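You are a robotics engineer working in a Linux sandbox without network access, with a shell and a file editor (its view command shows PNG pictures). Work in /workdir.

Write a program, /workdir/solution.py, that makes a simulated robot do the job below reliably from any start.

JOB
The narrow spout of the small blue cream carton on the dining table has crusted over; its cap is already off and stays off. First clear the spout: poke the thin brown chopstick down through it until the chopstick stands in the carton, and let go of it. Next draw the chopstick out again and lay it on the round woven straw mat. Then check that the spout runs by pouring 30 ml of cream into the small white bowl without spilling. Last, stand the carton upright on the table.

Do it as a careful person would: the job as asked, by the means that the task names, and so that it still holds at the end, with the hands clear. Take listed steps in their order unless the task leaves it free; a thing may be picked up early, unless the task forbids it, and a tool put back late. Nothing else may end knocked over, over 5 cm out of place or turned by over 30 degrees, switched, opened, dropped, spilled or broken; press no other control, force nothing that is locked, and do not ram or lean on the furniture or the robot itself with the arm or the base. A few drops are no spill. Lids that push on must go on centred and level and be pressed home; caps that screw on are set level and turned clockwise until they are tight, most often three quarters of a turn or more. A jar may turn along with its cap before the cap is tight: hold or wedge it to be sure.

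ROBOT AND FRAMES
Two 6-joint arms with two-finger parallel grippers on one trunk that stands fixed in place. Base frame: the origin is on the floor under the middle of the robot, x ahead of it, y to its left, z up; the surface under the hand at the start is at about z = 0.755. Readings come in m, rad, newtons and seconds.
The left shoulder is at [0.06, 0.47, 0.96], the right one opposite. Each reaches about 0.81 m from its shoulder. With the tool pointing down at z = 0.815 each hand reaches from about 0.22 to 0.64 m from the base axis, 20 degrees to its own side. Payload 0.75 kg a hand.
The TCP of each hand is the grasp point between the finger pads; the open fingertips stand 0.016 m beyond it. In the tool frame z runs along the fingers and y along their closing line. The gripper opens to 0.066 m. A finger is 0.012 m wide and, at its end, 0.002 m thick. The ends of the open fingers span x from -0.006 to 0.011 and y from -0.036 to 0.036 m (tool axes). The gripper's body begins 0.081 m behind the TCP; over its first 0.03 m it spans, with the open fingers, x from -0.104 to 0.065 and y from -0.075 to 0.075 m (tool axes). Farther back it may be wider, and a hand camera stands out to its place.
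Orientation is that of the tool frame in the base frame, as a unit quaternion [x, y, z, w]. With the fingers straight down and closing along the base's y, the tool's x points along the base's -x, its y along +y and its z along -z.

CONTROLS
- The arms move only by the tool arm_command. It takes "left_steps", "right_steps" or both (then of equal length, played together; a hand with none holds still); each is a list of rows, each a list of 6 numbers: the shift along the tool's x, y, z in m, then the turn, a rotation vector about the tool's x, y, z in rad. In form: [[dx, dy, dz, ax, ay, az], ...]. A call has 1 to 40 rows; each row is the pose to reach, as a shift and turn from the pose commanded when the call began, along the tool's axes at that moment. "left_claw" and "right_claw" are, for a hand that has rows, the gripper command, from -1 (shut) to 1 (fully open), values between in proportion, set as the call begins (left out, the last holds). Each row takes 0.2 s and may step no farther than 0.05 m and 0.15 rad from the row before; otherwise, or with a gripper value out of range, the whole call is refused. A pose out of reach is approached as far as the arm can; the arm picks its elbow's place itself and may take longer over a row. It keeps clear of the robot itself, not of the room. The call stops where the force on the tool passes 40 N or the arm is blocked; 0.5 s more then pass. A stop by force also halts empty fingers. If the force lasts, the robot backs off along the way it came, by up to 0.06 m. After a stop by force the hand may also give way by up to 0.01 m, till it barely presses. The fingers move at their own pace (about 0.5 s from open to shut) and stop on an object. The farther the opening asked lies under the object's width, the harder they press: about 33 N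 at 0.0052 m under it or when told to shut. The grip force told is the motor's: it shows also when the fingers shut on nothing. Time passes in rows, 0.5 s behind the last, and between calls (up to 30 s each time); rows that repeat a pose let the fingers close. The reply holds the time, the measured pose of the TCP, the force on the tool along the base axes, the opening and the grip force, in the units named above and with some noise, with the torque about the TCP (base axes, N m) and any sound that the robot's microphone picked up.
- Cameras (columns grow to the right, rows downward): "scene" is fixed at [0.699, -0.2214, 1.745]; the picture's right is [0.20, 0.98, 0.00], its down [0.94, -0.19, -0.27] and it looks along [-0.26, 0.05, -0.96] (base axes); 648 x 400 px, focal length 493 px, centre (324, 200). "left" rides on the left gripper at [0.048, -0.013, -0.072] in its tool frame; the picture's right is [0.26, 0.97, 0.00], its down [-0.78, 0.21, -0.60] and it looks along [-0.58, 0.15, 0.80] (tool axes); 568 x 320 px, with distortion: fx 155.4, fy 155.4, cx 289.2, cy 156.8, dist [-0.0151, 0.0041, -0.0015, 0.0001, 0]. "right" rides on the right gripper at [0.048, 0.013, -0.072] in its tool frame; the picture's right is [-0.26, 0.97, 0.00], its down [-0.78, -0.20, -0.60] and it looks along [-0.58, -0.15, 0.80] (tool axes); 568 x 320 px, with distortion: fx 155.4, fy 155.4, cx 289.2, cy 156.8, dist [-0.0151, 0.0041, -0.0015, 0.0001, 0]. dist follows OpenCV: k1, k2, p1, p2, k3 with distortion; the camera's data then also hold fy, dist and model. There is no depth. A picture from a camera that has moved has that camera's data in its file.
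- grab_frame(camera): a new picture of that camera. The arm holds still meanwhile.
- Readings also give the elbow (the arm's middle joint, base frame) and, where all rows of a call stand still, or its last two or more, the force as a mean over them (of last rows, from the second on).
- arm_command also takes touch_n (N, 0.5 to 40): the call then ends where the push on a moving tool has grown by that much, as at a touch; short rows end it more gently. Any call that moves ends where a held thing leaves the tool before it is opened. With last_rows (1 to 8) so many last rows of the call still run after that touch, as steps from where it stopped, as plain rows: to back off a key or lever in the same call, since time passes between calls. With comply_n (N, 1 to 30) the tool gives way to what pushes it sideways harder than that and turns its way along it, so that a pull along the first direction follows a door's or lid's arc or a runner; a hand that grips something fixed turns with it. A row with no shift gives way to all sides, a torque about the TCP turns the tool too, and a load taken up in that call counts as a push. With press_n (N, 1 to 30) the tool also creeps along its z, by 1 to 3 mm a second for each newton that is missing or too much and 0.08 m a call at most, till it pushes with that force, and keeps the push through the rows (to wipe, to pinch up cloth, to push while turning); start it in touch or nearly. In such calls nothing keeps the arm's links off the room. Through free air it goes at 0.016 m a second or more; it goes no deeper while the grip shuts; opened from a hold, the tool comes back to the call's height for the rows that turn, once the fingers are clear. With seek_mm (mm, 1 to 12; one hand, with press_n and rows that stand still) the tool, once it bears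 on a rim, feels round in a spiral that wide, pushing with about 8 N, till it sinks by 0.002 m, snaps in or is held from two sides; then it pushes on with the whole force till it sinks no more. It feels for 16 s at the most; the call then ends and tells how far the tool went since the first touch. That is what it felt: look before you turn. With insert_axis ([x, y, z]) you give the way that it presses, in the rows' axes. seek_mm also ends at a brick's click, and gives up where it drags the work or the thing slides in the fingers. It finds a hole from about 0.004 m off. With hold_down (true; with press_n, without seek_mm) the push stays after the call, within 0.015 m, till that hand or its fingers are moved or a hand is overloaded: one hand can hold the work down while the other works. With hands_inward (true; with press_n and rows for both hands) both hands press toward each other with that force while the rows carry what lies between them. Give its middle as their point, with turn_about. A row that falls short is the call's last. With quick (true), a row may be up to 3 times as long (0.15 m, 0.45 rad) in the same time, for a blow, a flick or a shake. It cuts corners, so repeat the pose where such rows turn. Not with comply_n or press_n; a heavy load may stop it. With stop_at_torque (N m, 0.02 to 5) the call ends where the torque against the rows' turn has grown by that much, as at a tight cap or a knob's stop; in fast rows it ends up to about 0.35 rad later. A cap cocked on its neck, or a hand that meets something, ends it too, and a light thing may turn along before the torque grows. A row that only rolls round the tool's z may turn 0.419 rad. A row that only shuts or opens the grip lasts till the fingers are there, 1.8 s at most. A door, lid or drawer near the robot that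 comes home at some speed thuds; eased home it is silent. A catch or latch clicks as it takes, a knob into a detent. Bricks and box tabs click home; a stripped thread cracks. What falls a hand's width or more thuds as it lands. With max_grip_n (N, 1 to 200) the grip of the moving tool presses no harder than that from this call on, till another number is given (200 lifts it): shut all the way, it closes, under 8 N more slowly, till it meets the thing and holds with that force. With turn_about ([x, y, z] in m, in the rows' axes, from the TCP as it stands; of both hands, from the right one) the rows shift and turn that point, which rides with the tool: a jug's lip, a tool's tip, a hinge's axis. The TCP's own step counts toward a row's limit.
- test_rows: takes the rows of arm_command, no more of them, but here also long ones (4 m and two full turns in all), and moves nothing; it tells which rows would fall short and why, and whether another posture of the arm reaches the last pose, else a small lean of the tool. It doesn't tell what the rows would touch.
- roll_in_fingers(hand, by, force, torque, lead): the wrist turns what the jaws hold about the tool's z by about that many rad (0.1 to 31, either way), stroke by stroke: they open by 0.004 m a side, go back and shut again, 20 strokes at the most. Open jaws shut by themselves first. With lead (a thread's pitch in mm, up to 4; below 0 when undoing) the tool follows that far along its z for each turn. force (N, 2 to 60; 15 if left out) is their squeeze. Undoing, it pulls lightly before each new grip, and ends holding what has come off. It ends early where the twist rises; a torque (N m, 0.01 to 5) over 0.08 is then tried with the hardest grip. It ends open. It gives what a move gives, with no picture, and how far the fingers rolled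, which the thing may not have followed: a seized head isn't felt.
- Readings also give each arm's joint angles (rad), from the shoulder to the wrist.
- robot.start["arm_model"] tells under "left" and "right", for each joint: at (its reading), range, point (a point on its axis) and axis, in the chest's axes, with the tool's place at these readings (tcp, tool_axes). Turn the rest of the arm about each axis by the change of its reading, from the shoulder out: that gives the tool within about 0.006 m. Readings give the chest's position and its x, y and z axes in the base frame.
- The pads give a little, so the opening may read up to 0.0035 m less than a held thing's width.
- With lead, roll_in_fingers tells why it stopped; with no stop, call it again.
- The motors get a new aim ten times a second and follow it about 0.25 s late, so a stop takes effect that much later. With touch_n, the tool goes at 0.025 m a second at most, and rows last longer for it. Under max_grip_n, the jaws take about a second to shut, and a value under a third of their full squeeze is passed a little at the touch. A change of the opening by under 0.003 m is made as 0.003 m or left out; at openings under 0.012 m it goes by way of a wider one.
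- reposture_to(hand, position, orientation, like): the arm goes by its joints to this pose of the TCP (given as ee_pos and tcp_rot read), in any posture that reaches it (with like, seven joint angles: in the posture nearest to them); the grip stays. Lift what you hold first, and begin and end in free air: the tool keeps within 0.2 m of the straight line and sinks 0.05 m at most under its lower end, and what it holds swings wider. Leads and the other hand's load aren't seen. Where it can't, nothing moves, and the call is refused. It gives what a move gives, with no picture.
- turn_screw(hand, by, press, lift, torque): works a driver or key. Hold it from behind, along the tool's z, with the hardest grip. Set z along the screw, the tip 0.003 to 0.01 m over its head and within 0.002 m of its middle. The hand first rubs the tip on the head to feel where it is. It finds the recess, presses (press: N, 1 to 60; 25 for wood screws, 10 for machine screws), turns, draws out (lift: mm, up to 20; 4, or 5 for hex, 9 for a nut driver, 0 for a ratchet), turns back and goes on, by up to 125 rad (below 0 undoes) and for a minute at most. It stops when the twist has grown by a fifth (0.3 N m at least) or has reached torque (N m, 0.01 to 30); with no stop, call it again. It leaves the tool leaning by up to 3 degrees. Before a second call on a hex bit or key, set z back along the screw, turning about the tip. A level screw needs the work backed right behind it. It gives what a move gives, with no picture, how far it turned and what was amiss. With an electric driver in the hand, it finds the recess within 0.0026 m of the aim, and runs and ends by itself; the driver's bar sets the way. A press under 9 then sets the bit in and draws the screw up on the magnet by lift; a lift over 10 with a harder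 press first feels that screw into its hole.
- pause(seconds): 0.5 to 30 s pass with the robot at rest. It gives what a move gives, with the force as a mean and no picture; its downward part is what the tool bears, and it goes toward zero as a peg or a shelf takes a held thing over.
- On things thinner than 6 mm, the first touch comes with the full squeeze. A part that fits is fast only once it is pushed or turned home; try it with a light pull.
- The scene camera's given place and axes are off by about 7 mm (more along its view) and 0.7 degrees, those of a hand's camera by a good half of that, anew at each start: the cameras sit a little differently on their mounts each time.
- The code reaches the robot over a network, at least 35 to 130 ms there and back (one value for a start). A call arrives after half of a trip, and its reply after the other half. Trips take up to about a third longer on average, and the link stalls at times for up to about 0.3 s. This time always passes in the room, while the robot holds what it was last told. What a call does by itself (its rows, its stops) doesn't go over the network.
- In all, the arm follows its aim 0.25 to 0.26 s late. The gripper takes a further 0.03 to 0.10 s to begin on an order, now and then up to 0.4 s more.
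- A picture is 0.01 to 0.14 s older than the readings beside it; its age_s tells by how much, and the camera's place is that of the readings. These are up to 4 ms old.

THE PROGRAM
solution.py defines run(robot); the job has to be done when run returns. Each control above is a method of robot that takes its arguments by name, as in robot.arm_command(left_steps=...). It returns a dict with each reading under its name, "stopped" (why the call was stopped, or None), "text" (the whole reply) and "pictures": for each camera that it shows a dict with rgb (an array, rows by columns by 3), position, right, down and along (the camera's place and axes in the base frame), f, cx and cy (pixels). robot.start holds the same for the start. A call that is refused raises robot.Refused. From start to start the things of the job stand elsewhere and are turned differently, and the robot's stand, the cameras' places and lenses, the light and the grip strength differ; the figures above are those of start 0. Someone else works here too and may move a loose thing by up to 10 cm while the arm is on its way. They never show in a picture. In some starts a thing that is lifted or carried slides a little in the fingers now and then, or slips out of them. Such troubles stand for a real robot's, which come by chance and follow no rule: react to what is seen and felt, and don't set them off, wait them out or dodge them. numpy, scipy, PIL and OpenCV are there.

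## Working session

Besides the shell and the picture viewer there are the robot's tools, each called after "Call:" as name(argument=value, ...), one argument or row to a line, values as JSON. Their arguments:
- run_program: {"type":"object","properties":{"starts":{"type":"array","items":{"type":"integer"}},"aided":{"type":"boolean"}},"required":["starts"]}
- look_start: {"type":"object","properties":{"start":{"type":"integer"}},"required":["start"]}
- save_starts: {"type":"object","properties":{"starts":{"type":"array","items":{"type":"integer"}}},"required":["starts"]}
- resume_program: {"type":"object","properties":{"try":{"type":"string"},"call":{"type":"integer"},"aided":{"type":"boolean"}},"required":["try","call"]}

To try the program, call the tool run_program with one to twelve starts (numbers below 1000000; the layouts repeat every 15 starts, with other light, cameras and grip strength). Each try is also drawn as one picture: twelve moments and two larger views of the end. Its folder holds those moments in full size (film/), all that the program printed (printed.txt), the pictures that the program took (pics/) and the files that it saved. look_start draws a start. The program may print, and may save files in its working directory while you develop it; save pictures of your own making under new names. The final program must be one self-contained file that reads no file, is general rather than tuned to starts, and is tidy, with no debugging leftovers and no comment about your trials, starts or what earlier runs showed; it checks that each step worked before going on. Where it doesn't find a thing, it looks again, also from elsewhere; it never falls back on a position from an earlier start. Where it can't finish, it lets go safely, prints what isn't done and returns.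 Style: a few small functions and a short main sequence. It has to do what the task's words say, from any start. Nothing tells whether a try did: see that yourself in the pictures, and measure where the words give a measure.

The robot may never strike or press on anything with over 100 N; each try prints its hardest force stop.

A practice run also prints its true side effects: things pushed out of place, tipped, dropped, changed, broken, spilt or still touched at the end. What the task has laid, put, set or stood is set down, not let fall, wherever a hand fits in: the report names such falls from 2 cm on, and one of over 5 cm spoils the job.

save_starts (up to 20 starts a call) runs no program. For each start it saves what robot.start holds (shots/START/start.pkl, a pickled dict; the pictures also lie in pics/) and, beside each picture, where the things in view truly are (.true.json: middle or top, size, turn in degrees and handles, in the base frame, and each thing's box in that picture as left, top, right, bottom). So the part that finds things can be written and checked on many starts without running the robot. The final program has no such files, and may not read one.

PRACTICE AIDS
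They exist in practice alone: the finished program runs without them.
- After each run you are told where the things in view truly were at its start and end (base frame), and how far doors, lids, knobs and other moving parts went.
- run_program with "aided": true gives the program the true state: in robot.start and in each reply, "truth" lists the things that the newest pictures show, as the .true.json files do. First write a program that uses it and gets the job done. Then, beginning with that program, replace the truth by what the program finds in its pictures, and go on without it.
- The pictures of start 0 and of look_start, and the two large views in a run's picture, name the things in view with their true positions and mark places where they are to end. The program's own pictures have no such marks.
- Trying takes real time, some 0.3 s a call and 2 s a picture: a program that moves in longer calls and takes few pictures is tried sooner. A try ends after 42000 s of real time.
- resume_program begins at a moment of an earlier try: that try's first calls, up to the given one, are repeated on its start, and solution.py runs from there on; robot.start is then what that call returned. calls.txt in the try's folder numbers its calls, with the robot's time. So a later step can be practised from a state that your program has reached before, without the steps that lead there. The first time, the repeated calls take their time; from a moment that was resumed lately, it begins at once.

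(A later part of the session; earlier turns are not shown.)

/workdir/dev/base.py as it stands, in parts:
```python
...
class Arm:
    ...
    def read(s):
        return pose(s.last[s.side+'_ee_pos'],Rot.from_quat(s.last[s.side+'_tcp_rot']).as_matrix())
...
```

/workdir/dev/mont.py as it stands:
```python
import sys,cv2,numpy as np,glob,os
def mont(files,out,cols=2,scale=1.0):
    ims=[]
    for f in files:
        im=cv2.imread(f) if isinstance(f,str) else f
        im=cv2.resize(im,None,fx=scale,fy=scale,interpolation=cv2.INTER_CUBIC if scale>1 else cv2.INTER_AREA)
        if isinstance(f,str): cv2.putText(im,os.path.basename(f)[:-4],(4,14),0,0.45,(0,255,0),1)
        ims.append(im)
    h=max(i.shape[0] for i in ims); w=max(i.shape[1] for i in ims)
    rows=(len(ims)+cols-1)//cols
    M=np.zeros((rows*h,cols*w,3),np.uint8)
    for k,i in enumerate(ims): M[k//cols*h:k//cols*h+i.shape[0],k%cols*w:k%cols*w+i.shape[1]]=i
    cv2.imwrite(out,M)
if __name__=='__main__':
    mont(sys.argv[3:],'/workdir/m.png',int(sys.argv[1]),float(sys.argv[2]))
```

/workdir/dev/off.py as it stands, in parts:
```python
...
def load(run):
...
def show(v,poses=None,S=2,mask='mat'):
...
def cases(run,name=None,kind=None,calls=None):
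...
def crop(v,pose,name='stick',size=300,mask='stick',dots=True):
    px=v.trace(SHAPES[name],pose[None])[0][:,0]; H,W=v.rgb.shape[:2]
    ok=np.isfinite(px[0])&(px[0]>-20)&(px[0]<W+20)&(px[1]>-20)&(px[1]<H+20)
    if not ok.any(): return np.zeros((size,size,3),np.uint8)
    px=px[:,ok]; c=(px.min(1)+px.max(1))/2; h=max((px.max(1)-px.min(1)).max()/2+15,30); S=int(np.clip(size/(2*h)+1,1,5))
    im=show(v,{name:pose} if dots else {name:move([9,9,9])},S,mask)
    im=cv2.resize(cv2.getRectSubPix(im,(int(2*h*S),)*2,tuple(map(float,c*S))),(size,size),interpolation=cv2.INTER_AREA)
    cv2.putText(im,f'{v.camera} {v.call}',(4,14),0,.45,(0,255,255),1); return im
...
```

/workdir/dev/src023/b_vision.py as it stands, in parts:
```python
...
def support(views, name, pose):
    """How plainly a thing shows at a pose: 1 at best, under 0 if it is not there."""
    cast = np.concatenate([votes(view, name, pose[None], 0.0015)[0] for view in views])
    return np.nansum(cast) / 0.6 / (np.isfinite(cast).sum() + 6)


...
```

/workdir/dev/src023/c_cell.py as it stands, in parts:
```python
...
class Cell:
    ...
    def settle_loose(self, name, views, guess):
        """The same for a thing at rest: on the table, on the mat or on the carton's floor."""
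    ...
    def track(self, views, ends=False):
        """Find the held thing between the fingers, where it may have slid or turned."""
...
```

```bash
cd /workdir && cat build.sh dev/wrap.py dev/off.py dev/sub.py; ls runs | tail -20; cat dev/kin.py dev/k3.py
```

```text
#!/bin/bash
# build.sh [dev|dump]
cd /workdir
case "$1" in dev) cat src/*.py dev/wrap.py;; dump) cat src/*.py dev/wrap.py; echo "_DUMP = True";; *) cat src/*.py;; esac > solution.py
python -c "import ast;ast.parse(open('/workdir/solution.py').read())"


# ---- dev wrapper
import pickle as _pk, traceback as _tb, time as _tm
np.set_printoptions(precision=4, suppress=True, linewidth=170)
_run = run
_CASES, _OUT, _CELL, _DUMP = [], [], [], False
def _say(*a, loud=False):
    _OUT.append(' '.join(map(str, a)))
    if loud: print(_OUT[-1][:150])
class _Rec:
    def __init__(s, robot):
        s._r = robot; s.start = robot.start; s.Refused = robot.Refused; s.log = []; s.truth = {}
        for t in robot.start.get('truth') or []: s.truth[t['name']] = t
    def __getattr__(s, name):
        def call(**kw):
            try: r = getattr(s._r, name)(**kw)
            except s._r.Refused as e:
                s.log.append((name, kw, None)); _say(len(s.log), 'REFUSED', name, e, loud=True); raise
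            s.log.append((name, kw, r))
            if r.get('stopped'): _say(len(s.log), 'STOPPED', r['stopped'], loud=True)
            for t in r.get('truth') or []: s.truth[t['name']] = t
            return r
        return call
def run(robot):
    rec = _Rec(robot)
    try:
        _run(rec)
        if _DUMP and _OUT and 'stand_carton DONE' in _OUT[-1]: _dump(_CELL[0])
    except Exception: _tb.print_exc(); _say(_tb.format_exc())
    _say('cpu', _tm.process_time(), 'calls', len(rec.log))
    _pk.dump((rec.start, rec.log, _CASES), open('log.pkl', 'wb')); open('verbose.txt', 'w').write('\n'.join(_OUT) + '\n')
_init = View.__init__
def _vinit(s, cell, camera): _init(s, cell, camera); s.call = len(cell.robot.log)
View.__init__ = _vinit
def _case(c, kind, name, views):
    _CASES.append(dict(kind=kind, name=name, call=len(c.robot.log), views=[(v.call, v.camera, v.postures) for v in views], poses=dict(c.poses), load=c.load, hold=c.hold,
                       errors={k: e.copy() for k, e in c.errors.items()}, truth=dict(c.robot.truth)))
_STEPS = ('poke_spout', 'lay_stick', 'pour_cream', 'stand_carton', 'find_things', 'let_go')
def _spy(cls, name, fmt, pre=None):
    f = getattr(cls, name) if isinstance(cls, type) else cls[name]
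    def g(*a, **k):
        if pre: pre(*a)
        try: r = f(*a, **k)
        except Failure as e:
            if name in _STEPS: _say(len(a[0].robot.log), 'FAILURE', name, e, loud=True)
            raise
        t = fmt(r, *a)
        if t: _say(len(a[0].robot.log), name, t)
        return r
    g.__doc__ = f.__doc__
    if isinstance(cls, type): setattr(cls, name, g)
    else: cls[name] = g
_NM = {'mat': 'woven place mat', 'bowl': 'ramekin', 'carton': 'heavy cream carton', 'stick': 'chopstick', 'cap': 'lid', 'spout': 'heavy cream carton'}
def _tr(c, n, p):
    t = c.robot.truth.get(_NM[n])
    if not t: return ''
    mid = p[:3, 3] + p[:3, 2] * {'mat': .002, 'bowl': .021, 'carton': .0665, 'stick': 0, 'cap': .0055, 'spout': .0665}[n]
    return 'err %s tilt %s' % (((mid - t['centre']) * 1e3).round(0), t.get('tilt'))
_spy(Cell, 'locate', lambda r, *a: None, lambda c, n, v, *a: _case(c, 'locate', n, v))
_spy(Cell, 'track', lambda r, *a: None, lambda c, v, *a: _case(c, 'track', c.load, v))
_spy(Cell, 'settle', lambda r, c, n, v, *a: None if (n != 'stick' and len(v) == 1 and r[0] > .35) else '%s %.2f %s z %s %s' % (n, r[0], r[1][:3, 3], r[1][:3, 2].round(2), _tr(c, n, r[1])))
_spy(Cell, 'choose', lambda r, c, arm, *a: '%s cost %.2f q %s' % (arm.side, r.cost, r.q.round(2)))
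def _rel(c):
    t = c.robot.truth
    return np.round(1e3 * (np.subtract(t['chopstick']['centre'], t[_NM['carton']]['centre']) - [0, 0, .0665 + .11])) if t else ''
_spy(globals(), 'watch_spout', lambda r, c: 'miss %.4f est %s true %s hold %s %s' % (off_spout(c), np.round(1e3 * (c.poses['stick'][:3, 3] - c.poses['carton'][:3, 3] - [0, 0, .243]), 1), _rel(c), c.hold[:3, 3], c.hold[:3, 2]))
_spy(globals(), 'thread_stick', lambda r, c: 'in %.4f miss %.4f true %s' % (r - SPOUT, off_spout(c), _rel(c)))
_spy(globals(), 'take', lambda r, c, n, *a: '%s width %.4f' % (n, c.right.opening))
_spy(globals(), 'tip', lambda r, c, t, s: 'to %.1f is %.1f ml %.1f t %.0f' % (np.degrees(t), np.degrees(np.arccos(c.poses['carton'][2, 2])), r, c.right.reading['t']))
for _n in _STEPS: _spy(globals(), _n, lambda r, c: 'DONE t %.0f' % c.right.reading['t'])

_spy(globals(), 'find_things', lambda r, c: _CELL.append(c))
def _dump(cell):
    arm, b = cell.right, cell.poses['bowl'][:3, 3]
    def plans():
        for aside, side, pitch, roll in product(range(-30, 31, 10), (1, -1), (80, 65, 50), (0, pi)):
            h = bearing(b - arm.shoulder) + radians(aside)
            grip = move(b + side * .041 * aim(h + pi / 2, 0)[:3, 2] + .040 * Z) @ aim(h, radians(pitch), roll)
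            up = move(.13 * Z) @ grip; p = move(up[:3, 3])
            yield Plan(abs(aside) / 100 + (80 - pitch) / 100, [move(.08 * Z) @ grip, grip, up], [p @ aim(h, radians(pitch), roll) @ turn(Z, 0)])
    arm.grip(.02); pl = cell.choose(arm, plans(), ('bowl',)); cell.travel(arm, pl.q); arm.reach(*pl.path[:2]); arm.grip(0); arm.follow(pl.path[2], pace=.6)
    _say('bowl grip', arm.opening)
    q = arm.ordered.copy(); q[1:3] = .1, 1.5; best = None
    def down(q): return -(arm.links(q)[2] @ inv(pl.path[1]))[2, 2]
    g = np.tile(q, (1, 1)).repeat(13 * 13 * 7, 0); g[:, 3:] = grid(np.linspace(-3, 3, 13), np.linspace(-1.5, 1.5, 7), np.linspace(-3, 3, 13))
    g = [x for x in g if down(x) > .75 and abs(x[4]) > .2 and arm.links(x)[2][2, 3] > .9]
    goal = min(g, key=lambda x: np.abs(x - arm.q).sum() + 3 * (arm.links(x)[2][2, 3] - .9))
    arm.play(arm.sweep(arm.ordered, goal)); cell.robot.pause(seconds=8); _say('dumped', down(goal), arm.opening)
import sys,json,pickle,time,glob,os
import numpy as np
sys.path.insert(0,'/workdir/dev')
from mont import mont
for f in sorted(glob.glob('/workdir/src/*.py')): exec(compile(open(f).read(),f,'exec'))
np.set_printoptions(precision=2,suppress=True,linewidth=180)
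def layout(s):
    T={t['name']:t for t in json.load(open(f'/workdir/shots/{s%15}/pics/000_scene.true.json'))['things']}
    P={}
    for n,k in (('mat','woven place mat'),('bowl','ramekin'),('carton','heavy cream carton'),('stick','chopstick'),('cap','lid')):
        if k not in T: continue
        t=T[k]; P[n]=move([*t['centre'][:2],TABLE])@turn(Z,radians(t['yaw']))
    P['stick']=P['stick']@move(.003*Z)@turn(X,pi/2)
    return P
class Feed:
    def __init__(s,start): s.start=start
    def grab_frame(s,camera): return s.r
def load(run):
    st,log=pickle.load(open(f'/workdir/runs/{run}/log.pkl','rb'))[:2]
    f=Feed(st); cell=Cell(f); views=[]
    for i,(name,kw,r) in enumerate(log):
        if r is None: continue
        if name=='grab_frame':
            f.r=r; v=View(cell,kw['camera']); v.raw=r['pictures'][kw['camera']]; v.call=i+1; v.truth=r.get('truth'); views.append(v)
        else: cell.reading.update(r)
    return cell,views,log
def show(v,poses=None,S=2,mask='mat'):
    im=np.clip(v.rgb[:,:,::-1],0,255).copy()
    if mask: im[np.isnan(v.tinted(mask))]+=(0,0,50)
    im=cv2.resize(np.clip(im,0,255).astype(np.uint8),None,fx=S,fy=S,interpolation=cv2.INTER_CUBIC)
    for n,P in (poses or v.cell.poses).items():
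        px,nr,sc=v.trace(SHAPES[n],P[None]); vt=votes(v,n,P[None],.0015)[0]
        for p,w in zip(px[:,0].T,vt):
            if np.isfinite(w): cv2.circle(im,tuple((((p+.5)*S-.5)*16).astype(int)),int(12*S),(0,255,0) if w>0 else (255,0,255),-1,cv2.LINE_AA,4)
    cv2.putText(im,f'{v.camera} {getattr(v,"call","")}',(4,16),0,.55,(0,255,255),1)
    return im
def compare(cell,P):
    ns=[n for n in ('mat','bowl','carton','cap','stick') if n in cell.poses and n in P]
    A=np.array([cell.poses[n][:2,3] for n in ns]); B=np.array([P[n][:2,3] for n in ns])
    a,b=A[:3]-A[:3].mean(0),B[:3]-B[:3].mean(0); ang=np.arctan2((a[:,0]*b[:,1]-a[:,1]*b[:,0]).sum(),(a*b).sum())
    R=turn(Z,ang)[:2,:2]; E=((A-A[:3].mean(0))@R.T+B[:3].mean(0)-B)*1e3
    yaw=(np.degrees(bearing(cell.poses['carton'][:,0])+ang-bearing(P['carton'][:,0]))+45)%90-45
    sy=(np.degrees(bearing(cell.poses['stick'][:,2])+ang-bearing(P['stick'][:,2]))+90)%180-90 if 'stick' in ns else 0
    return ' '.join(f'{n} {e[0]:.1f},{e[1]:.1f}' for n,e in zip(ns,E))+f' cyaw {yaw:.1f} syaw {sy:.1f} gauge {np.degrees(ang):.1f}'
NM={'mat':'woven place mat','bowl':'ramekin','carton':'heavy cream carton','stick':'chopstick','cap':'lid'}
def cases(run,name=None,kind=None,calls=None):
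    st,log,C=pickle.load(open(f'{run}/log.pkl','rb')); f=Feed(st)
    for c in C:
        if (name and c['name']!=name) or (kind and c['kind']!=kind) or (calls and c['call'] not in calls): continue
        cell=Cell(f); cell.poses=dict(c['poses']); cell.load,cell.hold=c['load'],c['hold']
        for k,e in c['errors'].items(): cell.errors[k][:]=e
        pass
        V=[]
        for call,cam,post in c['views']:
            f.r=log[call-1][2]; cell.reading.update(lastr(log,call)); v=View(cell,cam); v.call=call; V.append(v)
        cell.reading.update(lastr(log,c['call']))
        yield c,cell,V
def crop(v,pose,name='stick',size=300,mask='stick',dots=True):
    px=v.trace(SHAPES[name],pose[None])[0][:,0]; H,W=v.rgb.shape[:2]
    ok=np.isfinite(px[0])&(px[0]>-20)&(px[0]<W+20)&(px[1]>-20)&(px[1]<H+20)
    if not ok.any(): return np.zeros((size,size,3),np.uint8)
    px=px[:,ok]; c=(px.min(1)+px.max(1))/2; h=max((px.max(1)-px.min(1)).max()/2+15,30); S=int(np.clip(size/(2*h)+1,1,5))
    im=show(v,{name:pose} if dots else {name:move([9,9,9])},S,mask)
    im=cv2.resize(cv2.getRectSubPix(im,(int(2*h*S),)*2,tuple(map(float,c*S))),(size,size),interpolation=cv2.INTER_AREA)
    cv2.putText(im,f'{v.camera} {v.call}',(4,14),0,.45,(0,255,255),1); return im
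def lastr(log,call): return next((r for n,k,r in log[:call][::-1] if r and n!='grab_frame'),{})
def sub(p,*pairs):
    p='/workdir/src/'+{'a':'a_base','b':'b_vision','c':'c_cell','d':'d_job'}[p]+'.py'; s=open(p).read()
    for a,b in pairs:
        if isinstance(a,tuple): i=s.index(a[0]); j=s.index(a[1],i) if a[1] else len(s); s=s[:i]+b+s[j:]
        else: assert s.count(a)==1,(a,s.count(a)); s=s.replace(a,b)
    open(p,'w').write(s)
021_start37
021_start39
021_start40
021_start41
021_start42
021_start43
021_start44
022_start44
023_start32
023_start35
023_start41
023_start42
023_start43
023_start44
023_start45
023_start46
023_start47
023_start48
023_start49
023_start53
# kinematic dry run of the whole job with true vision
exec(open('/workdir/dev/off.py').read())
import traceback
ST=pickle.load(open('/workdir/shots/0/start.pkl','rb'))
class Ref(Exception): pass
class Fake:
    Refused=Ref
    def __init__(s,st): s.start=st; s.r=dict(st); s.t=0; s.n=0
    def pause(s,seconds): s.t+=seconds; return s.r
def setq(arm,q):
    arm.robot.r={**arm.robot.r,arm.side+'_joint angles':np.insert(q*arm.signs,2,0),'stopped':None}; arm.reading.update(arm.robot.r); arm.ordered=arm.q
def jump(self,q): self.robot.t+=2; self.robot.n+=1; setq(self,q)
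def play(self,P,**o):
    P=np.array(P); self.robot.t+=.5+.2*len(P); self.robot.n+=1
    rows=gap(self.links(np.vstack([self.ordered,P[:-1]]))[2],self.links(P)[2]); assert norm(rows[:,:3],axis=1).max()<.05 and norm(rows[:,3:],axis=1).max()<.15
    setq(self,P[-1])
def grip(self,opening,newtons=200):
    w=opening if opening else (.054 if newtons<100 else .004)
    self.robot.r={**self.robot.r,self.side+'_gripper_width':w}; self.reading.update(self.robot.r)
Arm.anchor=lambda s:None; support=lambda *a:1; Arm.play=play; Arm.grip=grip; FRICTION=FRICTION*0
def look(self,*c,wait=0): self.feel(); self.robot.n+=len(c); return [None]*len(c)
Cell.settle=lambda *a,**k:(0,None); Cell.look=look; Cell.locate=lambda *a,**k:True; Cell.track=lambda *a,**k:True
def gauge(cell,wait):
    cell.feel(); cell.most=max(getattr(cell,'most',0),np.arccos(cell.poses['carton'][2,2])); return max(0,(cell.most-radians(86))*480)
_choose=Cell.choose; VERB=0
def choose(self,arm,plans,*a,**k):
    t=time.time(); p=_choose(self,arm,plans,*a,**k); self.notes.append((arm.side[0],p.cost,time.time()-t))
    if VERB: print('   ',arm.side,'cost %.2f'%p.cost,p.q,'%.1fs'%(time.time()-t))
    return p
Cell.choose=choose
def one(s,P=None,steps=(poke_spout,lay_stick,pour_cream,stand_carton)):
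    st=pickle.load(open(f'/workdir/shots/{s}/start.pkl','rb')); f=Fake(st); cell=Cell(f); cell.notes=[]; cell.tilt=DRY_TILT
    cell.calibrate=lambda v:cell.poses.update(P or layout(s)); t=time.time(); step=find_things
    try:
        step(cell)
        for step in steps:
            if VERB: print(step.__name__)
            step(cell)
        res='ok'
    except Failure as e:
        res=f'FAIL {step.__name__} {[x.name for x in traceback.extract_tb(e.__traceback__)][2:-1]} {e}'
    return res,'t %.0f n %d cpu %.1f'%(f.t,f.n,time.time()-t),' '.join('%s%.2f'%n[:2] for n in cell.notes)
if __name__=='__main__':
    VERB=len(sys.argv)>1
    for s in (map(int,sys.argv[1:]) if VERB else range(15)): print(s,*one(s))
exec(open('/workdir/dev/kin.py').read().split("if __name__")[0])
from collections import Counter
rng=np.random.default_rng(int(sys.argv[2]) if len(sys.argv)>2 else 0); C=Counter()
def valid(P,n):
    p=P[n][:3,3]; x0=.36 if n!='stick' else .37
    if n=='stick':
        e=p+np.outer([-.11,.11],P[n][:3,2])
        if e[:,0].min()<.36 or e[:,0].max()>.75: return False
    r={'carton':.04,'bowl':.045,'mat':.14,'stick':0}[n]
    if not (.36+r*.8<p[0]<.76-r*.8): return False
    B=lambda k: carried(P[k],SHAPES[k].balls) if k!='mat' else np.array([[*P[k][:3,3],.14]])
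    for k in P:
        if k!=n:
            a,b=B(n),B(k)
            if (cdist(a[:,:2],b[:,:2])-a[:,3:]-b[:,3]).min()<.003: return False
    return True
for it in range(int(sys.argv[1])):
    s=it%15; n=('stick','carton','bowl','mat')[(it//15)%4]
    for _ in range(200):
        P=layout(s); a=rng.uniform(0,2*pi); d=rng.uniform(.03,.1); c=P[n][:3,3].copy()
        P[n]=move(c+d*np.r_[np.cos(a),np.sin(a),0])@turn(Z,rng.uniform(-.5,.5))@move(-c)@P[n]
        if valid(P,n): break
    else: continue
    p=P[n][:2,3].copy(); r=one(s,P); C[n,r[0][:4]]+=1
    if r[0]!='ok': print(s,n,p,'d %.2f'%norm(p-[.06,-.47]),r[0],r[2])
print(C)
```

```bash
cd /workdir && ls runs/023* | head -40; cut -c1-200 runs/023_*45*/verbose.txt | head -150
```

```text
runs/023_start32:
calls.txt
film
film.png
log.pkl
pics
printed.txt
solution.py
verbose.txt

runs/023_start35:
calls.txt
film
film.png
log.pkl
pics
printed.txt
solution.py
verbose.txt

runs/023_start41:
calls.txt
film
film.png
log.pkl
pics
printed.txt
solution.py
verbose.txt

runs/023_start42:
calls.txt
film
film.png
log.pkl
pics
printed.txt
solution.py
verbose.txt

66 settle stick 0.67 [ 0.4312 -0.2913  0.7576] z [0.67 0.74 0.  ] err [-2.  2. -0.] tilt 0
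66 find_things DONE t 139
70 settle stick 0.59 [ 0.4307 -0.2909  0.758 ] z [0.67 0.74 0.  ] err [-2.  2.  0.] tilt 0
71 choose right cost 0.00 q [ 0.35  0.06  2.05 -0.01  1.03  2.61]
76 settle stick 0.69 [ 0.4314 -0.2915  0.7576] z [0.67 0.75 0.  ] err [-2.  2. -0.] tilt 0
76 choose right cost 0.00 q [ 0.35  0.06  2.05 -0.01  1.03  2.6 ]
83 settle stick 0.65 [ 0.4313 -0.2915  0.7577] z [0.66 0.75 0.  ] err [-2.  2. -0.] tilt 0
87 take stick width 0.0044
87 choose right cost 0.19 q [ 0.29  0.34  2.11 -0.02  0.71  2.55]
88 choose right cost 0.02 q [ 0.2   0.29  1.62 -1.42 -1.13  1.15]
89 choose left cost 0.26 q [-1.22  0.73  0.94 -2.25 -0.87  1.96]
92 choose left cost 0.41 q [-0.75  0.79  0.91 -0.88  0.63  1.05]
97 settle carton 0.30 [ 0.5286 -0.1762  0.755 ] z [0. 0. 1.] err [-2.  5.  1.] tilt 0
97 settle carton 0.30 [ 0.5286 -0.1762  0.755 ] z [0. 0. 1.] err [-2.  5.  1.] tilt 0
97 settle spout 0.71 [ 0.5304 -0.1772  0.7549] z [0. 0. 1.] err [-1.  4.  0.] tilt 0
97 settle stick 0.84 [ 0.5342 -0.1676  1.0397] z [ 0.01 -0.08  1.  ] err [0. 4. 1.] tilt 94
97 watch_spout miss 0.0220 est [ 3.8  9.6 41.7] true [ 3.  9. 41.] hold [ 0.0844 -0.0001  0.0237] [-0.996  -0.0127 -0.0879]
97 choose right cost 0.02 q [ 0.2   0.26  1.59 -1.54 -1.1   1.24]
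100 choose left cost 0.26 q [-1.22  0.73  0.94 -2.25 -0.88  1.96]
103 choose left cost 0.41 q [-0.76  0.79  0.91 -0.88  0.63  1.05]
108 settle carton 0.32 [ 0.5285 -0.1762  0.755 ] z [0. 0. 1.] err [-2.  5.  1.] tilt 0
108 settle carton 0.32 [ 0.5286 -0.1763  0.755 ] z [0. 0. 1.] err [-2.  5.  1.] tilt 0
108 settle spout 0.73 [ 0.5303 -0.1771  0.7552] z [0. 0. 1.] err [-1.  4.  1.] tilt 0
108 settle stick 0.85 [ 0.5336 -0.1774  1.0148] z [-0.02 -0.01  1.  ] err [-0.  5. -0.] tilt 91
108 watch_spout miss 0.0054 est [ 3.3 -0.3 16.8] true [ 3. -1. 17.] hold [ 0.0844 -0.0001  0.0235] [-0.996  -0.0103 -0.0892]
111 choose left cost 0.26 q [-1.22  0.73  0.94 -2.25 -0.88  1.96]
114 choose left cost 0.41 q [-0.76  0.79  0.91 -0.88  0.63  1.05]
119 settle carton 0.31 [ 0.5286 -0.1763  0.755 ] z [0. 0. 1.] err [-2.  5.  1.] tilt 0
119 settle carton 0.30 [ 0.5287 -0.1763  0.755 ] z [0. 0. 1.] err [-2.  5.  1.] tilt 0
119 settle spout 0.71 [ 0.5303 -0.1772  0.7551] z [0. 0. 1.] err [-1.  4.  1.] tilt 0
119 settle stick 0.85 [ 0.5308 -0.1761  1.0119] z [-0.  0.  1.] err [-0.  4. -0.] tilt 91
119 watch_spout miss 0.0014 est [ 0.5  1.1 13.9] true [ 0.  1. 15.] hold [ 0.0843 -0.0004  0.0238] [-0.996  -0.0106 -0.0891]
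120 choose left cost 0.26 q [-1.22  0.73  0.94 -2.25 -0.88  1.96]
123 choose left cost 0.41 q [-0.76  0.79  0.91 -0.88  0.63  1.05]
128 settle carton 0.31 [ 0.5286 -0.1765  0.755 ] z [0. 0. 1.] err [-2.  4.  1.] tilt 0
128 settle carton 0.31 [ 0.5286 -0.1764  0.755 ] z [0. 0. 1.] err [-2.  5.  1.] tilt 0
128 settle spout 0.69 [ 0.5301 -0.177   0.7554] z [0. 0. 1.] err [-1.  4.  1.] tilt 0
128 settle stick 0.83 [ 0.5304 -0.1759  0.9645] z [0.02 0.   1.  ] err [-1.  4.  3.] tilt 89
128 watch_spout miss 0.0014 est [  0.3   1.1 -33.5] true [  0.   1. -35.] hold [0.0824 0.     0.0228] [-0.9955 -0.0077 -0.0947]
128 thread_stick in -0.0335 miss 0.0014 true [  0.   1. -35.]
138 settle stick 0.67 [ 0.5276 -0.1763  0.869 ] z [-0.    0.02  1.  ] err [-1.  4.  0.] tilt 90
138 poke_spout DONE t 258
142 settle stick 0.67 [ 0.5278 -0.1763  0.869 ] z [-0.01  0.02  1.  ] err [-1.  4. -0.] tilt 90
143 choose right cost 0.07 q [ 0.42  0.14  1.68 -2.72 -0.74 -0.78]
148 settle stick 0.61 [ 0.5277 -0.1765  0.869 ] z [0.   0.02 1.  ] err [-1.  3. -0.] tilt 90
148 choose right cost 0.07 q [ 0.41  0.15  1.67 -2.71 -0.75 -0.79]
155 settle stick 0.60 [ 0.5275 -0.1764  0.869 ] z [0.   0.02 1.  ] err [-1.  4. -0.] tilt 90
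160 take stick width 0.0023
163 settle stick 0.78 [ 0.4929 -0.1879  1.0305] z [-0.22 -0.18  0.96] err [-3. 12.  4.] tilt 107
164 choose right cost 0.00 q [ 1.06  0.59  1.62 -1.32  0.43  1.59]
169 settle mat 0.73 [0.5025 0.0469 0.755 ] z [0. 0. 1.] err [-3.  4. -0.] tilt 0
172 settle stick 0.23 [0.4985 0.0463 0.8281] z [-0.84 -0.43  0.32] err [ -6.  -4. -35.] tilt 14
172 FAILURE lay_stick the right arm has no room for its next move
173 FAILURE lay_stick the right arm has no room for its next move
174 FAILURE lay_stick the right arm has no room for its next move
175 FAILURE lay_stick the right arm has no room for its next move
176 FAILURE lay_stick the right arm has no room for its next move
177 FAILURE lay_stick the right arm has no room for its next move
178 FAILURE lay_stick the right arm has no room for its next move
179 FAILURE lay_stick the right arm has no room for its next move
180 FAILURE let_go the right arm has no room for its next move
182 FAILURE let_go the right arm has no room for its next move
184 FAILURE let_go the right arm has no room for its next move
186 FAILURE let_go the right arm has no room for its next move
188 FAILURE let_go the right arm has no room for its next move
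190 FAILURE let_go the right arm has no room for its next move
192 FAILURE let_go the right arm has no room for its next move
194 FAILURE let_go the right arm has no room for its next move
cpu 31.96419978 calls 194
```

```bash
cd /workdir/dev && export OMP_NUM_THREADS=1 OPENBLAS_NUM_THREADS=1 && cat > v7.py <<'E'
from off import *
run='/workdir/runs/023_start45'
ims=[]
for c,cell,V in cases(run,'stick',None,[155,163,172]):
    print(c['call'],c['kind'],c['truth']['chopstick'])
    P=cell.poses['stick']
    print(P[:3,3],P[:3,2], None if cell.hold is None else (cell.hold[:3,3]*1e3,cell.hold[:3,2]))
    for v in V: ims.append(crop(v,P,size=420))
mont(ims,'/workdir/m.png',4)
st,log,C=pickle.load(open(run+'/log.pkl','rb'))
for i in range(150,173):
    n,k,r=log[i]
    if r and n!='grab_frame': print(i+1,n,{a:b for a,b in k.items() if 'steps' not in a},len(k.get('right_steps',[])),r['right_gripper_width'],r['right_finger_force'],r['right_contact_force'])
    elif r: print(i+1,k,[ (t['centre'],t.get('tilt'),t.get('yaw')) for t in r['truth'] if t['name']=='chopstick'])
E
python v7.py
```

```text
155 locate {'name': 'chopstick', 'centre': [0.529, -0.18, 0.869], 'size': [0.006, 0.22, 0.006], 'yaw': -38.0, 'tilt': 90, 'foot_top_z': [0.759, 0.979]}
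[ 0.53 -0.18  0.87] [0.   0.02 1.  ] (array([82.36,  0.03, 22.83]), array([-1.  , -0.01, -0.09]))
163 track {'name': 'chopstick', 'centre': [0.496, -0.2, 1.026], 'size': [0.006, 0.22, 0.006], 'yaw': -37.0, 'tilt': 107, 'foot_top_z': [0.92, 1.132]}
[ 0.5  -0.2   1.03] [-0.23 -0.14  0.96] (array([-57.85,  -0.  ,  75.94]), array([ 0.64,  0.  , -0.77]))
172 track {'name': 'chopstick', 'centre': [0.504, 0.05, 0.863], 'size': [0.006, 0.22, 0.006], 'yaw': 120.0, 'tilt': 14, 'foot_top_z': [0.851, 0.874]}
[0.5  0.04 0.86] [-0.88 -0.48  0.02] (array([-52.28,  -7.59,  76.19]), array([ 0.62,  0.02, -0.78]))
151 arm_command {} 1 0.05 0.0 [16.6, 9.3, 1.3]
152 pause {'seconds': 0.5} 0 0.05 0.1 [16.2, 8.3, 0.7]
153 {'camera': 'right'} [([0.529, -0.18, 0.869], 90, -38.0)]
154 {'camera': 'scene'} [([0.529, -0.18, 0.869], 90, -38.0)]
155 {'camera': 'left'} [([0.529, -0.18, 0.869], 90, -38.0)]
156 arm_command {} 3 0.05 0.1 [-14.5, -7.5, -0.8]
157 arm_command {} 1 0.05 0.0 [-15.6, -7.7, -2.0]
158 arm_command {} 1 0.05 0.1 [2.7, 1.2, 5.7]
159 arm_command {'max_grip_n': 200, 'right_claw': -1.0} 2 0.0023 31.6 [-2.2, 0.2, 3.8]
160 arm_command {} 14 0.0023 30.8 [13.6, 7.3, 5.0]
161 pause {'seconds': 0.5} 0 0.0023 31.6 [13.2, 7.0, 3.5]
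162 {'camera': 'left'} [([0.496, -0.2, 1.026], 107, -37.0)]
163 {'camera': 'scene'} [([0.496, -0.2, 1.026], 107, -37.0)]
164 arm_command {} 0 0.0023 31.2 [11.0, 5.2, 2.8]
165 arm_command {} 31 0.0019 30.5 [-6.7, -14.8, 4.0]
166 pause {'seconds': 0.5} 0 0.0019 30.1 [-5.6, -11.8, 3.5]
167 {'camera': 'scene'} [([0.504, 0.05, 0.862], 14, 120.0)]
168 {'camera': 'left'} [([0.504, 0.05, 0.862], 14, 120.0)]
169 {'camera': 'right'} [([0.504, 0.05, 0.862], 14, 120.0)]
170 pause {'seconds': 0.5} 0 0.0019 29.4 [-5.5, -9.7, 4.3]
171 {'camera': 'scene'} [([0.504, 0.05, 0.863], 14, 120.0)]
172 {'camera': 'left'} [([0.504, 0.05, 0.863], 14, 120.0)]
173 pause {'seconds': 1} 0 0.0019 29.6 [-4.3, -8.1, 3.1]
```

View /workdir/m.png

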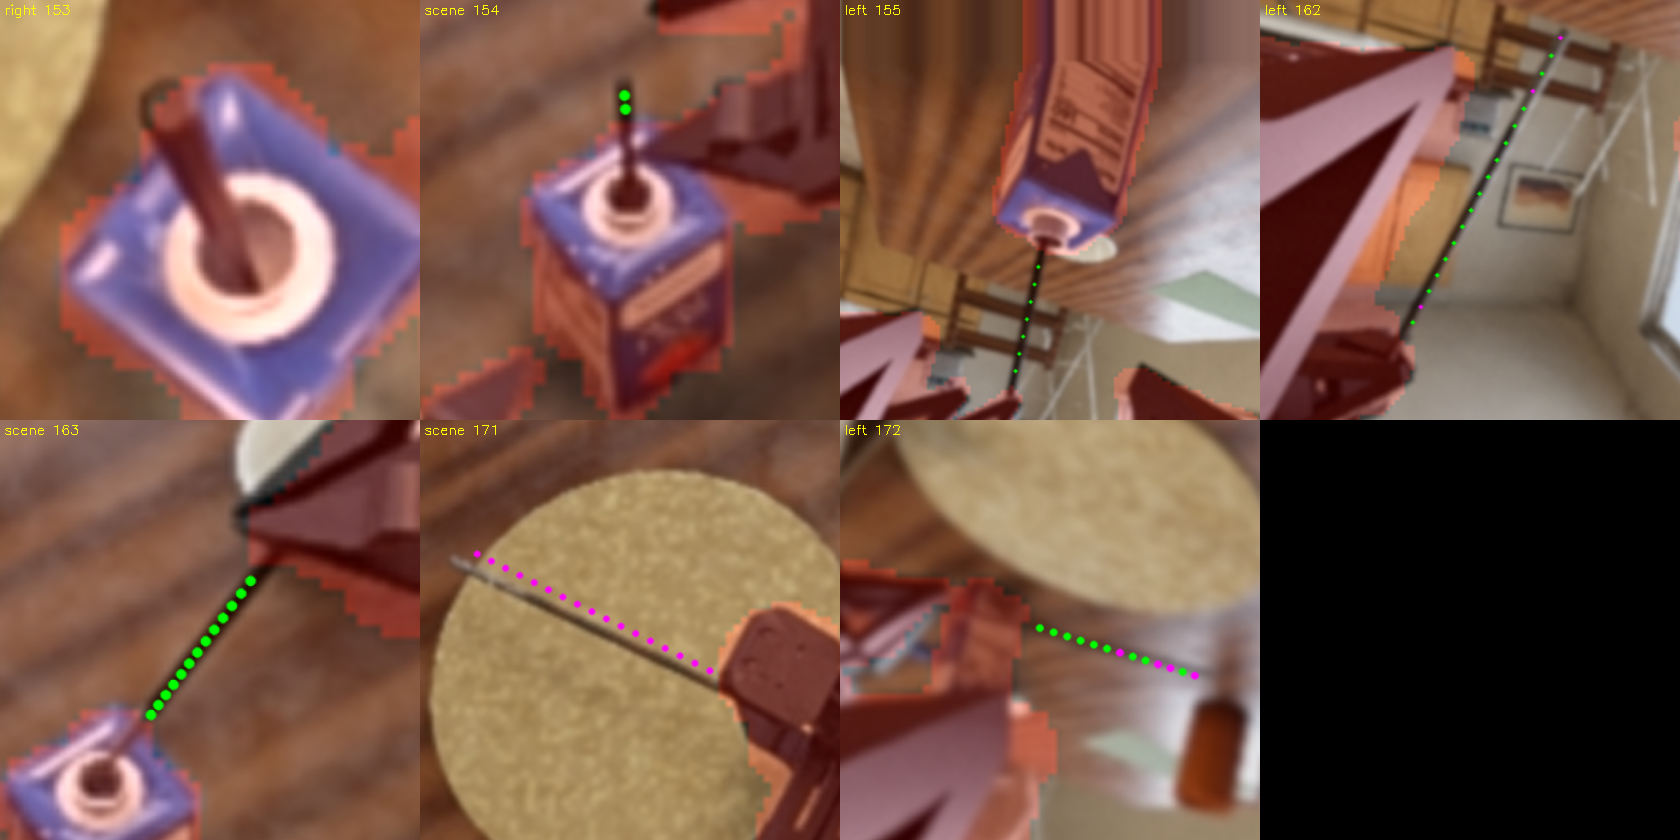

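```bash
cd /workdir/dev && export OMP_NUM_THREADS=1 OPENBLAS_NUM_THREADS=1 && grep -H "take stick" ../runs/02[13]*/verbose.txt | awk '{print $1,$5}' | sed 's/..\/runs\///;s/.verbose.txt//' | paste -sd' ' | fold -w 200; cat > v8.py <<'E'
from off import *
ims=[]
for run in sorted(glob.glob('/workdir/runs/023_*')):
    L=open(run+'/verbose.txt').read().split('\n')
    k=[int(l.split()[0]) for l in L if 'settle mat' in l]
    if not k: continue
    for c,cell,V in cases(run,'mat','locate',[k[0]]):
        v=[v for v in V if v.camera=='right'][0]
        im=show(v,{'stick':cell.poses['stick']},4,None)
        im=im[400:1000,800:1600].copy(); cv2.putText(im,run[-7:]+' %.4f'%cell.right.opening,(4,30),0,1,(0,255,255),2); ims.append(cv2.resize(im,None,fx=.55,fy=.55))
mont(ims,'/workdir/m.png',4)
E
python v8.py
```

```text
021_start32:85 0.0044 021_start32:239 0.0044 021_start33:85 0.0047 021_start33:138 0.0046 021_start34:84 0.0046 021_start34:141 0.0044 021_start35:117 0.0047 021_start35:213 0.0047 021_start36:85 0.00
46 021_start36:148 0.0043 021_start37:83 0.0045 021_start37:212 0.0041 021_start39:86 0.0046 021_start39:135 0.0043 021_start40:82 0.0045 021_start40:137 0.0045 021_start41:86 0.0044 021_start42:86 0.
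0044 023_start32:86 0.0044 023_start32:148 0.0044 023_start35:88 0.0047 023_start35:159 0.0047 023_start41:86 0.0044 023_start41:153 0.0030 023_start42:88 0.0044 023_start42:170 0.0044 023_start43:88 
0.0046 023_start43:149 0.0043 023_start44:88 0.0047 023_start44:150 0.0043 023_start45:87 0.0044 023_start45:160 0.0023 023_start46:87 0.0046 023_start46:112 0.0044 023_start46:184 0.0042 023_start47:
109 0.0044 023_start47:172 0.0047 023_start48:110 0.0044 023_start48:192 0.0044 023_start49:85 0.0044 023_start49:158 0.0044 023_start53:111 0.0045 023_start53:184 0.0036
```

View /workdir/m.png

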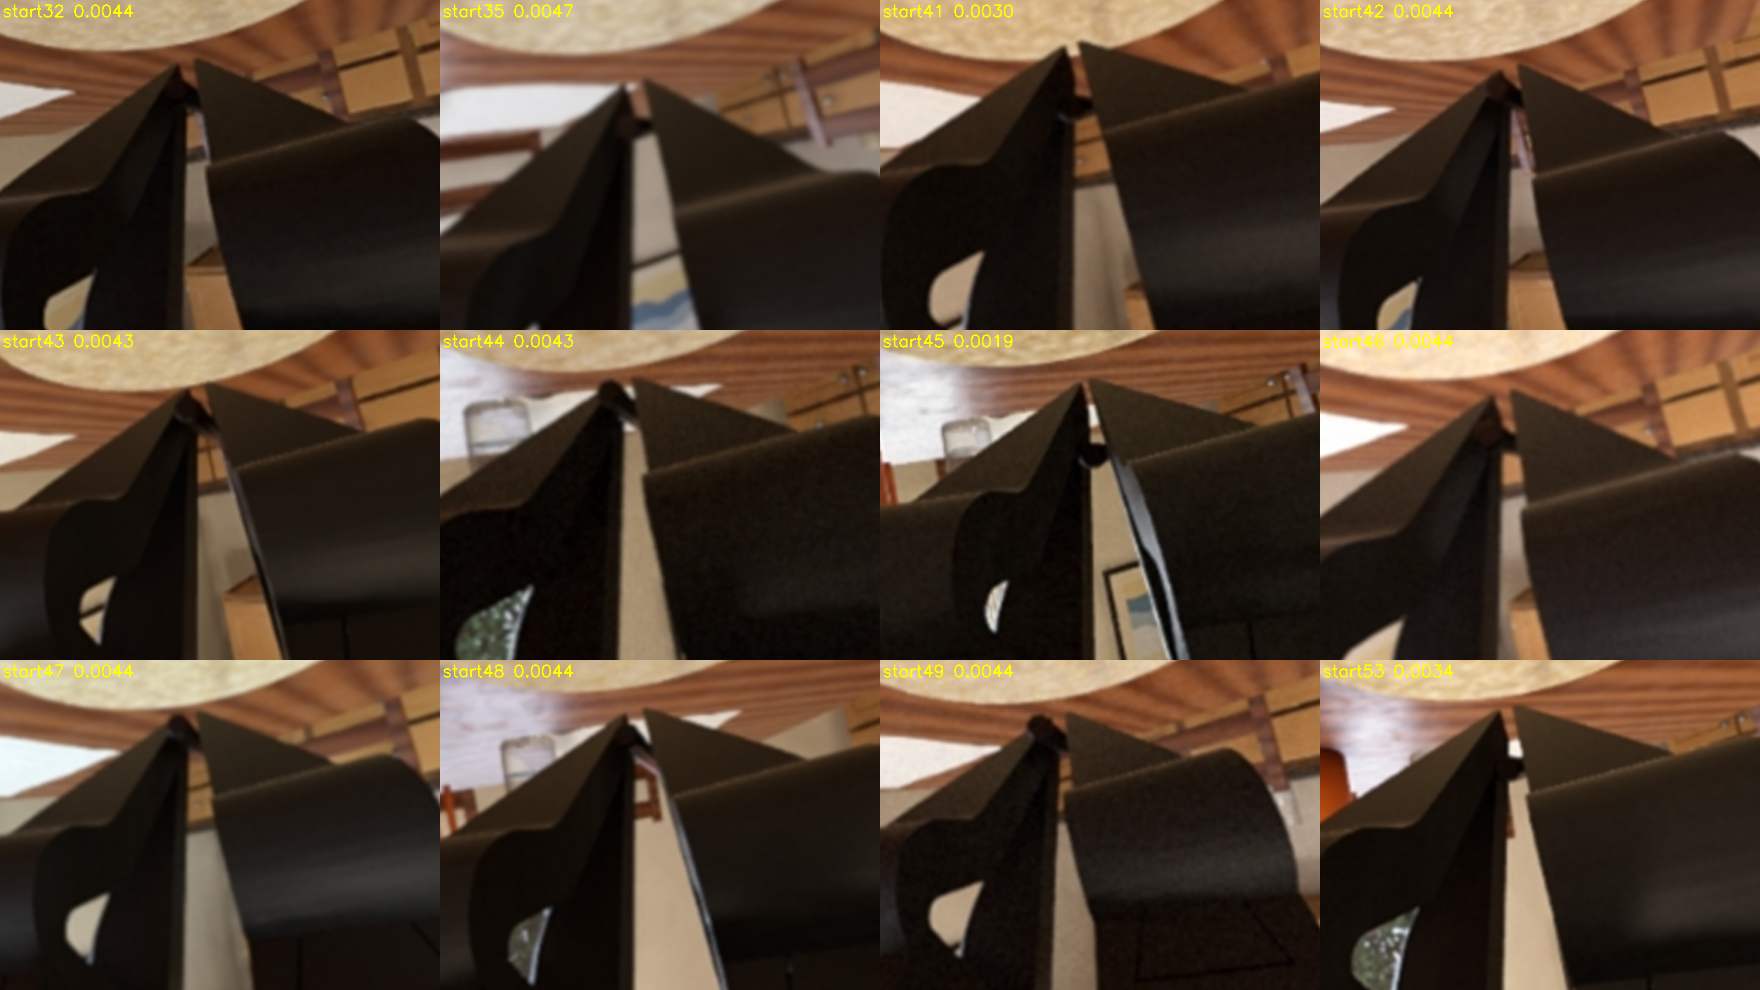

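```bash
cd /workdir/dev && export OMP_NUM_THREADS=1 OPENBLAS_NUM_THREADS=1 && cat > v9.py <<'E'
from off import *
np.set_printoptions(precision=4)
run='/workdir/runs/023_start45'
ims=[]
for c,cell,V in cases(run,'stick',None,[163,172]):
    P=cell.poses['stick']
    print('prior',P[:3,3],P[:3,2],[support([v],'stick',P) for v in V], c['truth']['chopstick']['centre'])
    print(cell.errors['scene'])
    cell.track(V); Q=cell.poses['stick']
    print('post',Q[:3,3],Q[:3,2],[support([v],'stick',Q) for v in V])
    for v in V: ims+= [crop(v,P,size=420),crop(v,Q,size=420)]
mont(ims,'/workdir/m.png',4)
E
python v9.py; grep -H "missed\|slipped" ../runs/02*/verbose.txt; python - <<'E'
import pickle
for run,a,b in (('023_start47',80,95),('023_start48',80,95),('023_start46',85,92)):
    st,log,C=pickle.load(open(f'/workdir/runs/{run}/log.pkl','rb'))
    print(run,[(i+1,log[i][2]['right_gripper_width']) for i in range(a,b) if log[i][2] and log[i][0]!='grab_frame'])
E
```

```text
prior [ 0.4971 -0.1956  1.0268] [-0.2258 -0.1409  0.9639] [np.float64(0.5110896031061808), np.float64(0.6842105263157895)] [0.496, -0.2, 1.026]
[-0.0023 -0.0052 -0.0036 -0.0111  0.0094 -0.0195]
post [ 0.4929 -0.1879  1.0305] [-0.2245 -0.1779  0.9581] [np.float64(0.6630708445673403), np.float64(0.6666666136847602)]
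prior [0.5015 0.0438 0.856 ] [-0.8782 -0.4779  0.0206] [np.float64(-0.4927536093670389), np.float64(0.07382264890168842)] [0.504, 0.05, 0.863]
[-0.0023 -0.0052 -0.0036 -0.0111  0.0094 -0.0195]
post [0.4985 0.0463 0.8281] [-0.8432 -0.434   0.3173] [np.float64(0.7319991899573285), np.float64(-0.45614031741493627)]
../runs/023_start47/verbose.txt:84 FAILURE poke_spout the fingers missed the stick
../runs/023_start48/verbose.txt:86 FAILURE poke_spout the fingers missed the stick
023_start47 [(83, 0.0341), (84, 0.0), (85, 0.0), (86, 0.0338), (87, 0.0341), (88, 0.0341), (92, 0.0341), (93, 0.0341), (94, 0.0341)]
023_start48 [(84, 0.034), (85, 0.034), (86, 0.0), (87, 0.0), (88, 0.034), (89, 0.034), (90, 0.034), (94, 0.034), (95, 0.034)]
023_start46 [(86, 0.0046), (87, 0.0046), (88, 0.0), (89, 0.0), (90, 0.034), (91, 0.034)]
```

View /workdir/m.png

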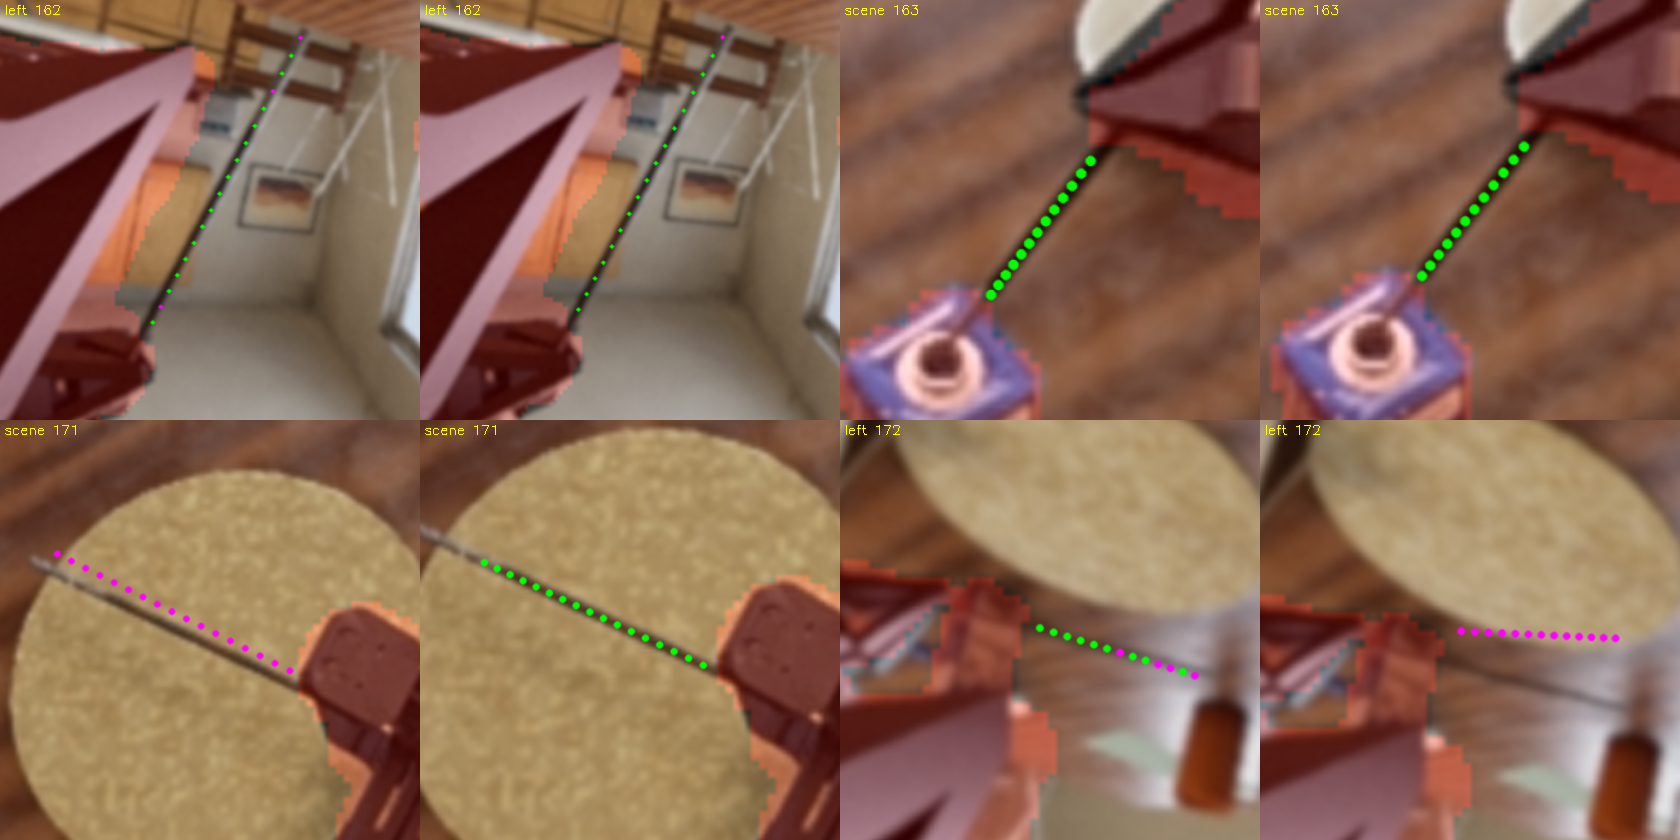

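```bash
cd /workdir/dev && export OMP_NUM_THREADS=1 OPENBLAS_NUM_THREADS=1 && cat > v10.py <<'E'
from off import *
for run in sorted(glob.glob('/workdir/runs/023_*')):
    out=[]
    for c,cell,V in cases(run,None,'locate'):
        n=c['name']; s,p=cell.settle_loose(n,V,cell.poses[n])
        out.append('%d:%s%.2f'%(c['call'],n[0],s))
    print(run[-7:],' '.join(out),flush=True)
E
python v10.py
```

```text
start32 70:s0.79 76:s0.52 83:s0.26 96:c0.70 107:c0.69 116:c0.71 126:s0.61 130:s0.61 136:s0.62 143:s0.57 157:m0.88 171:s0.82 175:c0.77 179:b0.88 185:c0.83 192:c0.77 201:b0.80 208:b0.67 295:c0.81
start35 70:s0.72 76:s0.66 83:s0.59 98:c0.58 109:c0.59 118:c0.59 127:c0.56 138:s0.72 142:s0.72 148:s0.60 155:s0.54 168:m0.81 182:s0.86 186:c0.61 190:b0.90 196:c0.73 203:c0.63 211:b0.79 218:b0.88 314:c0.68
start41 70:s0.68 76:b-0.33 76:s0.74 82:s0.67 96:c0.11 98:c0.71 108:c0.13 110:c0.72 119:c0.14 121:c0.72 131:b-0.19 131:s0.53 135:s0.54 141:s0.38 148:s0.19 162:m0.84 170:b-0.17 170:m0.75 184:s0.83 188:c0.86 192:b0.03 198:b-0.24 198:c0.78 205:c0.57 213:b-0.28 217:b-0.28 221:b-0.28 225:b0.00 232:b-0.35 239:b0.33 246:b0.25 355:c0.54
start42 70:s0.81 76:s0.50 83:s0.29 98:c0.50 109:c0.49 120:c0.49 130:c0.48 139:c0.47 150:s0.57 154:s0.56 160:s0.60 167:s0.57 179:m0.84 187:m0.85 195:m0.82 209:s0.88 213:c0.72 217:b0.90 223:c0.71 230:c0.60 239:b0.88 246:b0.88 336:c0.71
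start43 70:s0.79 76:s0.53 83:s0.33 98:c0.61 109:c0.56 118:c0.55 128:s0.60 132:s0.60 138:s0.67 145:s0.60 158:m0.78 170:s0.85 174:c0.72 178:b0.88 184:c0.64 191:c0.54 200:b0.67 207:b0.85 311:c0.63
start44 70:s0.84 76:s0.68 83:s0.41 98:c0.53 109:c0.48 118:c0.48 128:s0.61 132:s0.62 138:s0.62 145:s0.54 159:m0.68 173:s0.79 177:c0.80 181:b0.89 188:c0.77 195:c0.61 204:b0.85 211:b0.86 311:c0.78
start45 70:s0.59 76:s0.69 83:s0.65 97:c0.30 108:c0.32 119:c0.31 128:c0.31 138:s0.67 142:s0.67 148:s0.61 155:s0.60 169:m0.73
start46 70:s0.70 76:s0.56 83:s0.41 94:s-0.46 101:s0.59 108:s0.33 122:c0.48 133:c0.51 144:c0.50 153:c0.52 164:s-0.44 168:s0.60 174:s0.62 179:s0.54 193:m0.82 207:s0.87 211:c0.66 215:b0.91 221:c0.66 228:c0.55 240:c0.11 244:b0.85 251:c0.60 257:c0.55 266:b0.84 273:b0.89 280:b0.90 360:c-0.09
start47 70:s0.70 76:s0.44 82:s-0.25 91:s-0.30 97:s0.46 104:s0.20 119:c0.59 130:c0.62 139:c0.58 150:s0.62 154:s0.65 160:s0.62 167:s0.54 181:m0.73 189:m0.77 203:s0.79 207:c0.69 211:b0.86 217:c0.74 224:c0.70 232:b0.83 239:b0.70 343:c0.69
start48 70:s0.43 76:s0.44 83:s-0.30 93:s-0.45 99:s0.20 105:s0.20 120:c0.75 131:c0.76 142:c0.76 153:c0.75 162:c0.73 172:s0.53 176:s0.53 182:s0.71 189:s0.70 201:m0.86 215:s0.86 219:c0.82 223:b0.89 229:c0.79 234:c0.72 242:b0.61 249:b0.83 351:c0.79
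start49 70:s0.77 76:s0.68 81:s0.58 95:c0.51 106:c0.46 117:c0.45 126:c0.41 136:s0.50 140:s0.51 146:s0.62 153:s0.54 167:m0.84 181:s0.88 185:c0.72 189:b0.91 195:c0.70 202:c0.62 210:b0.83 217:b0.88 320:c0.70
start53 70:s0.33 76:s0.30 83:s-0.42 90:s0.09 94:s0.34 100:s0.48 106:s0.24 121:c0.58 132:c0.63 142:c0.62 151:c0.59 162:s0.56 166:s0.56 172:s0.70 179:s0.67 193:m0.94 201:m0.92 215:s0.90 219:c0.84 223:b0.90 229:c0.86 236:c0.79 244:b0.86 251:b0.85 258:b0.85 356:c0.68
```

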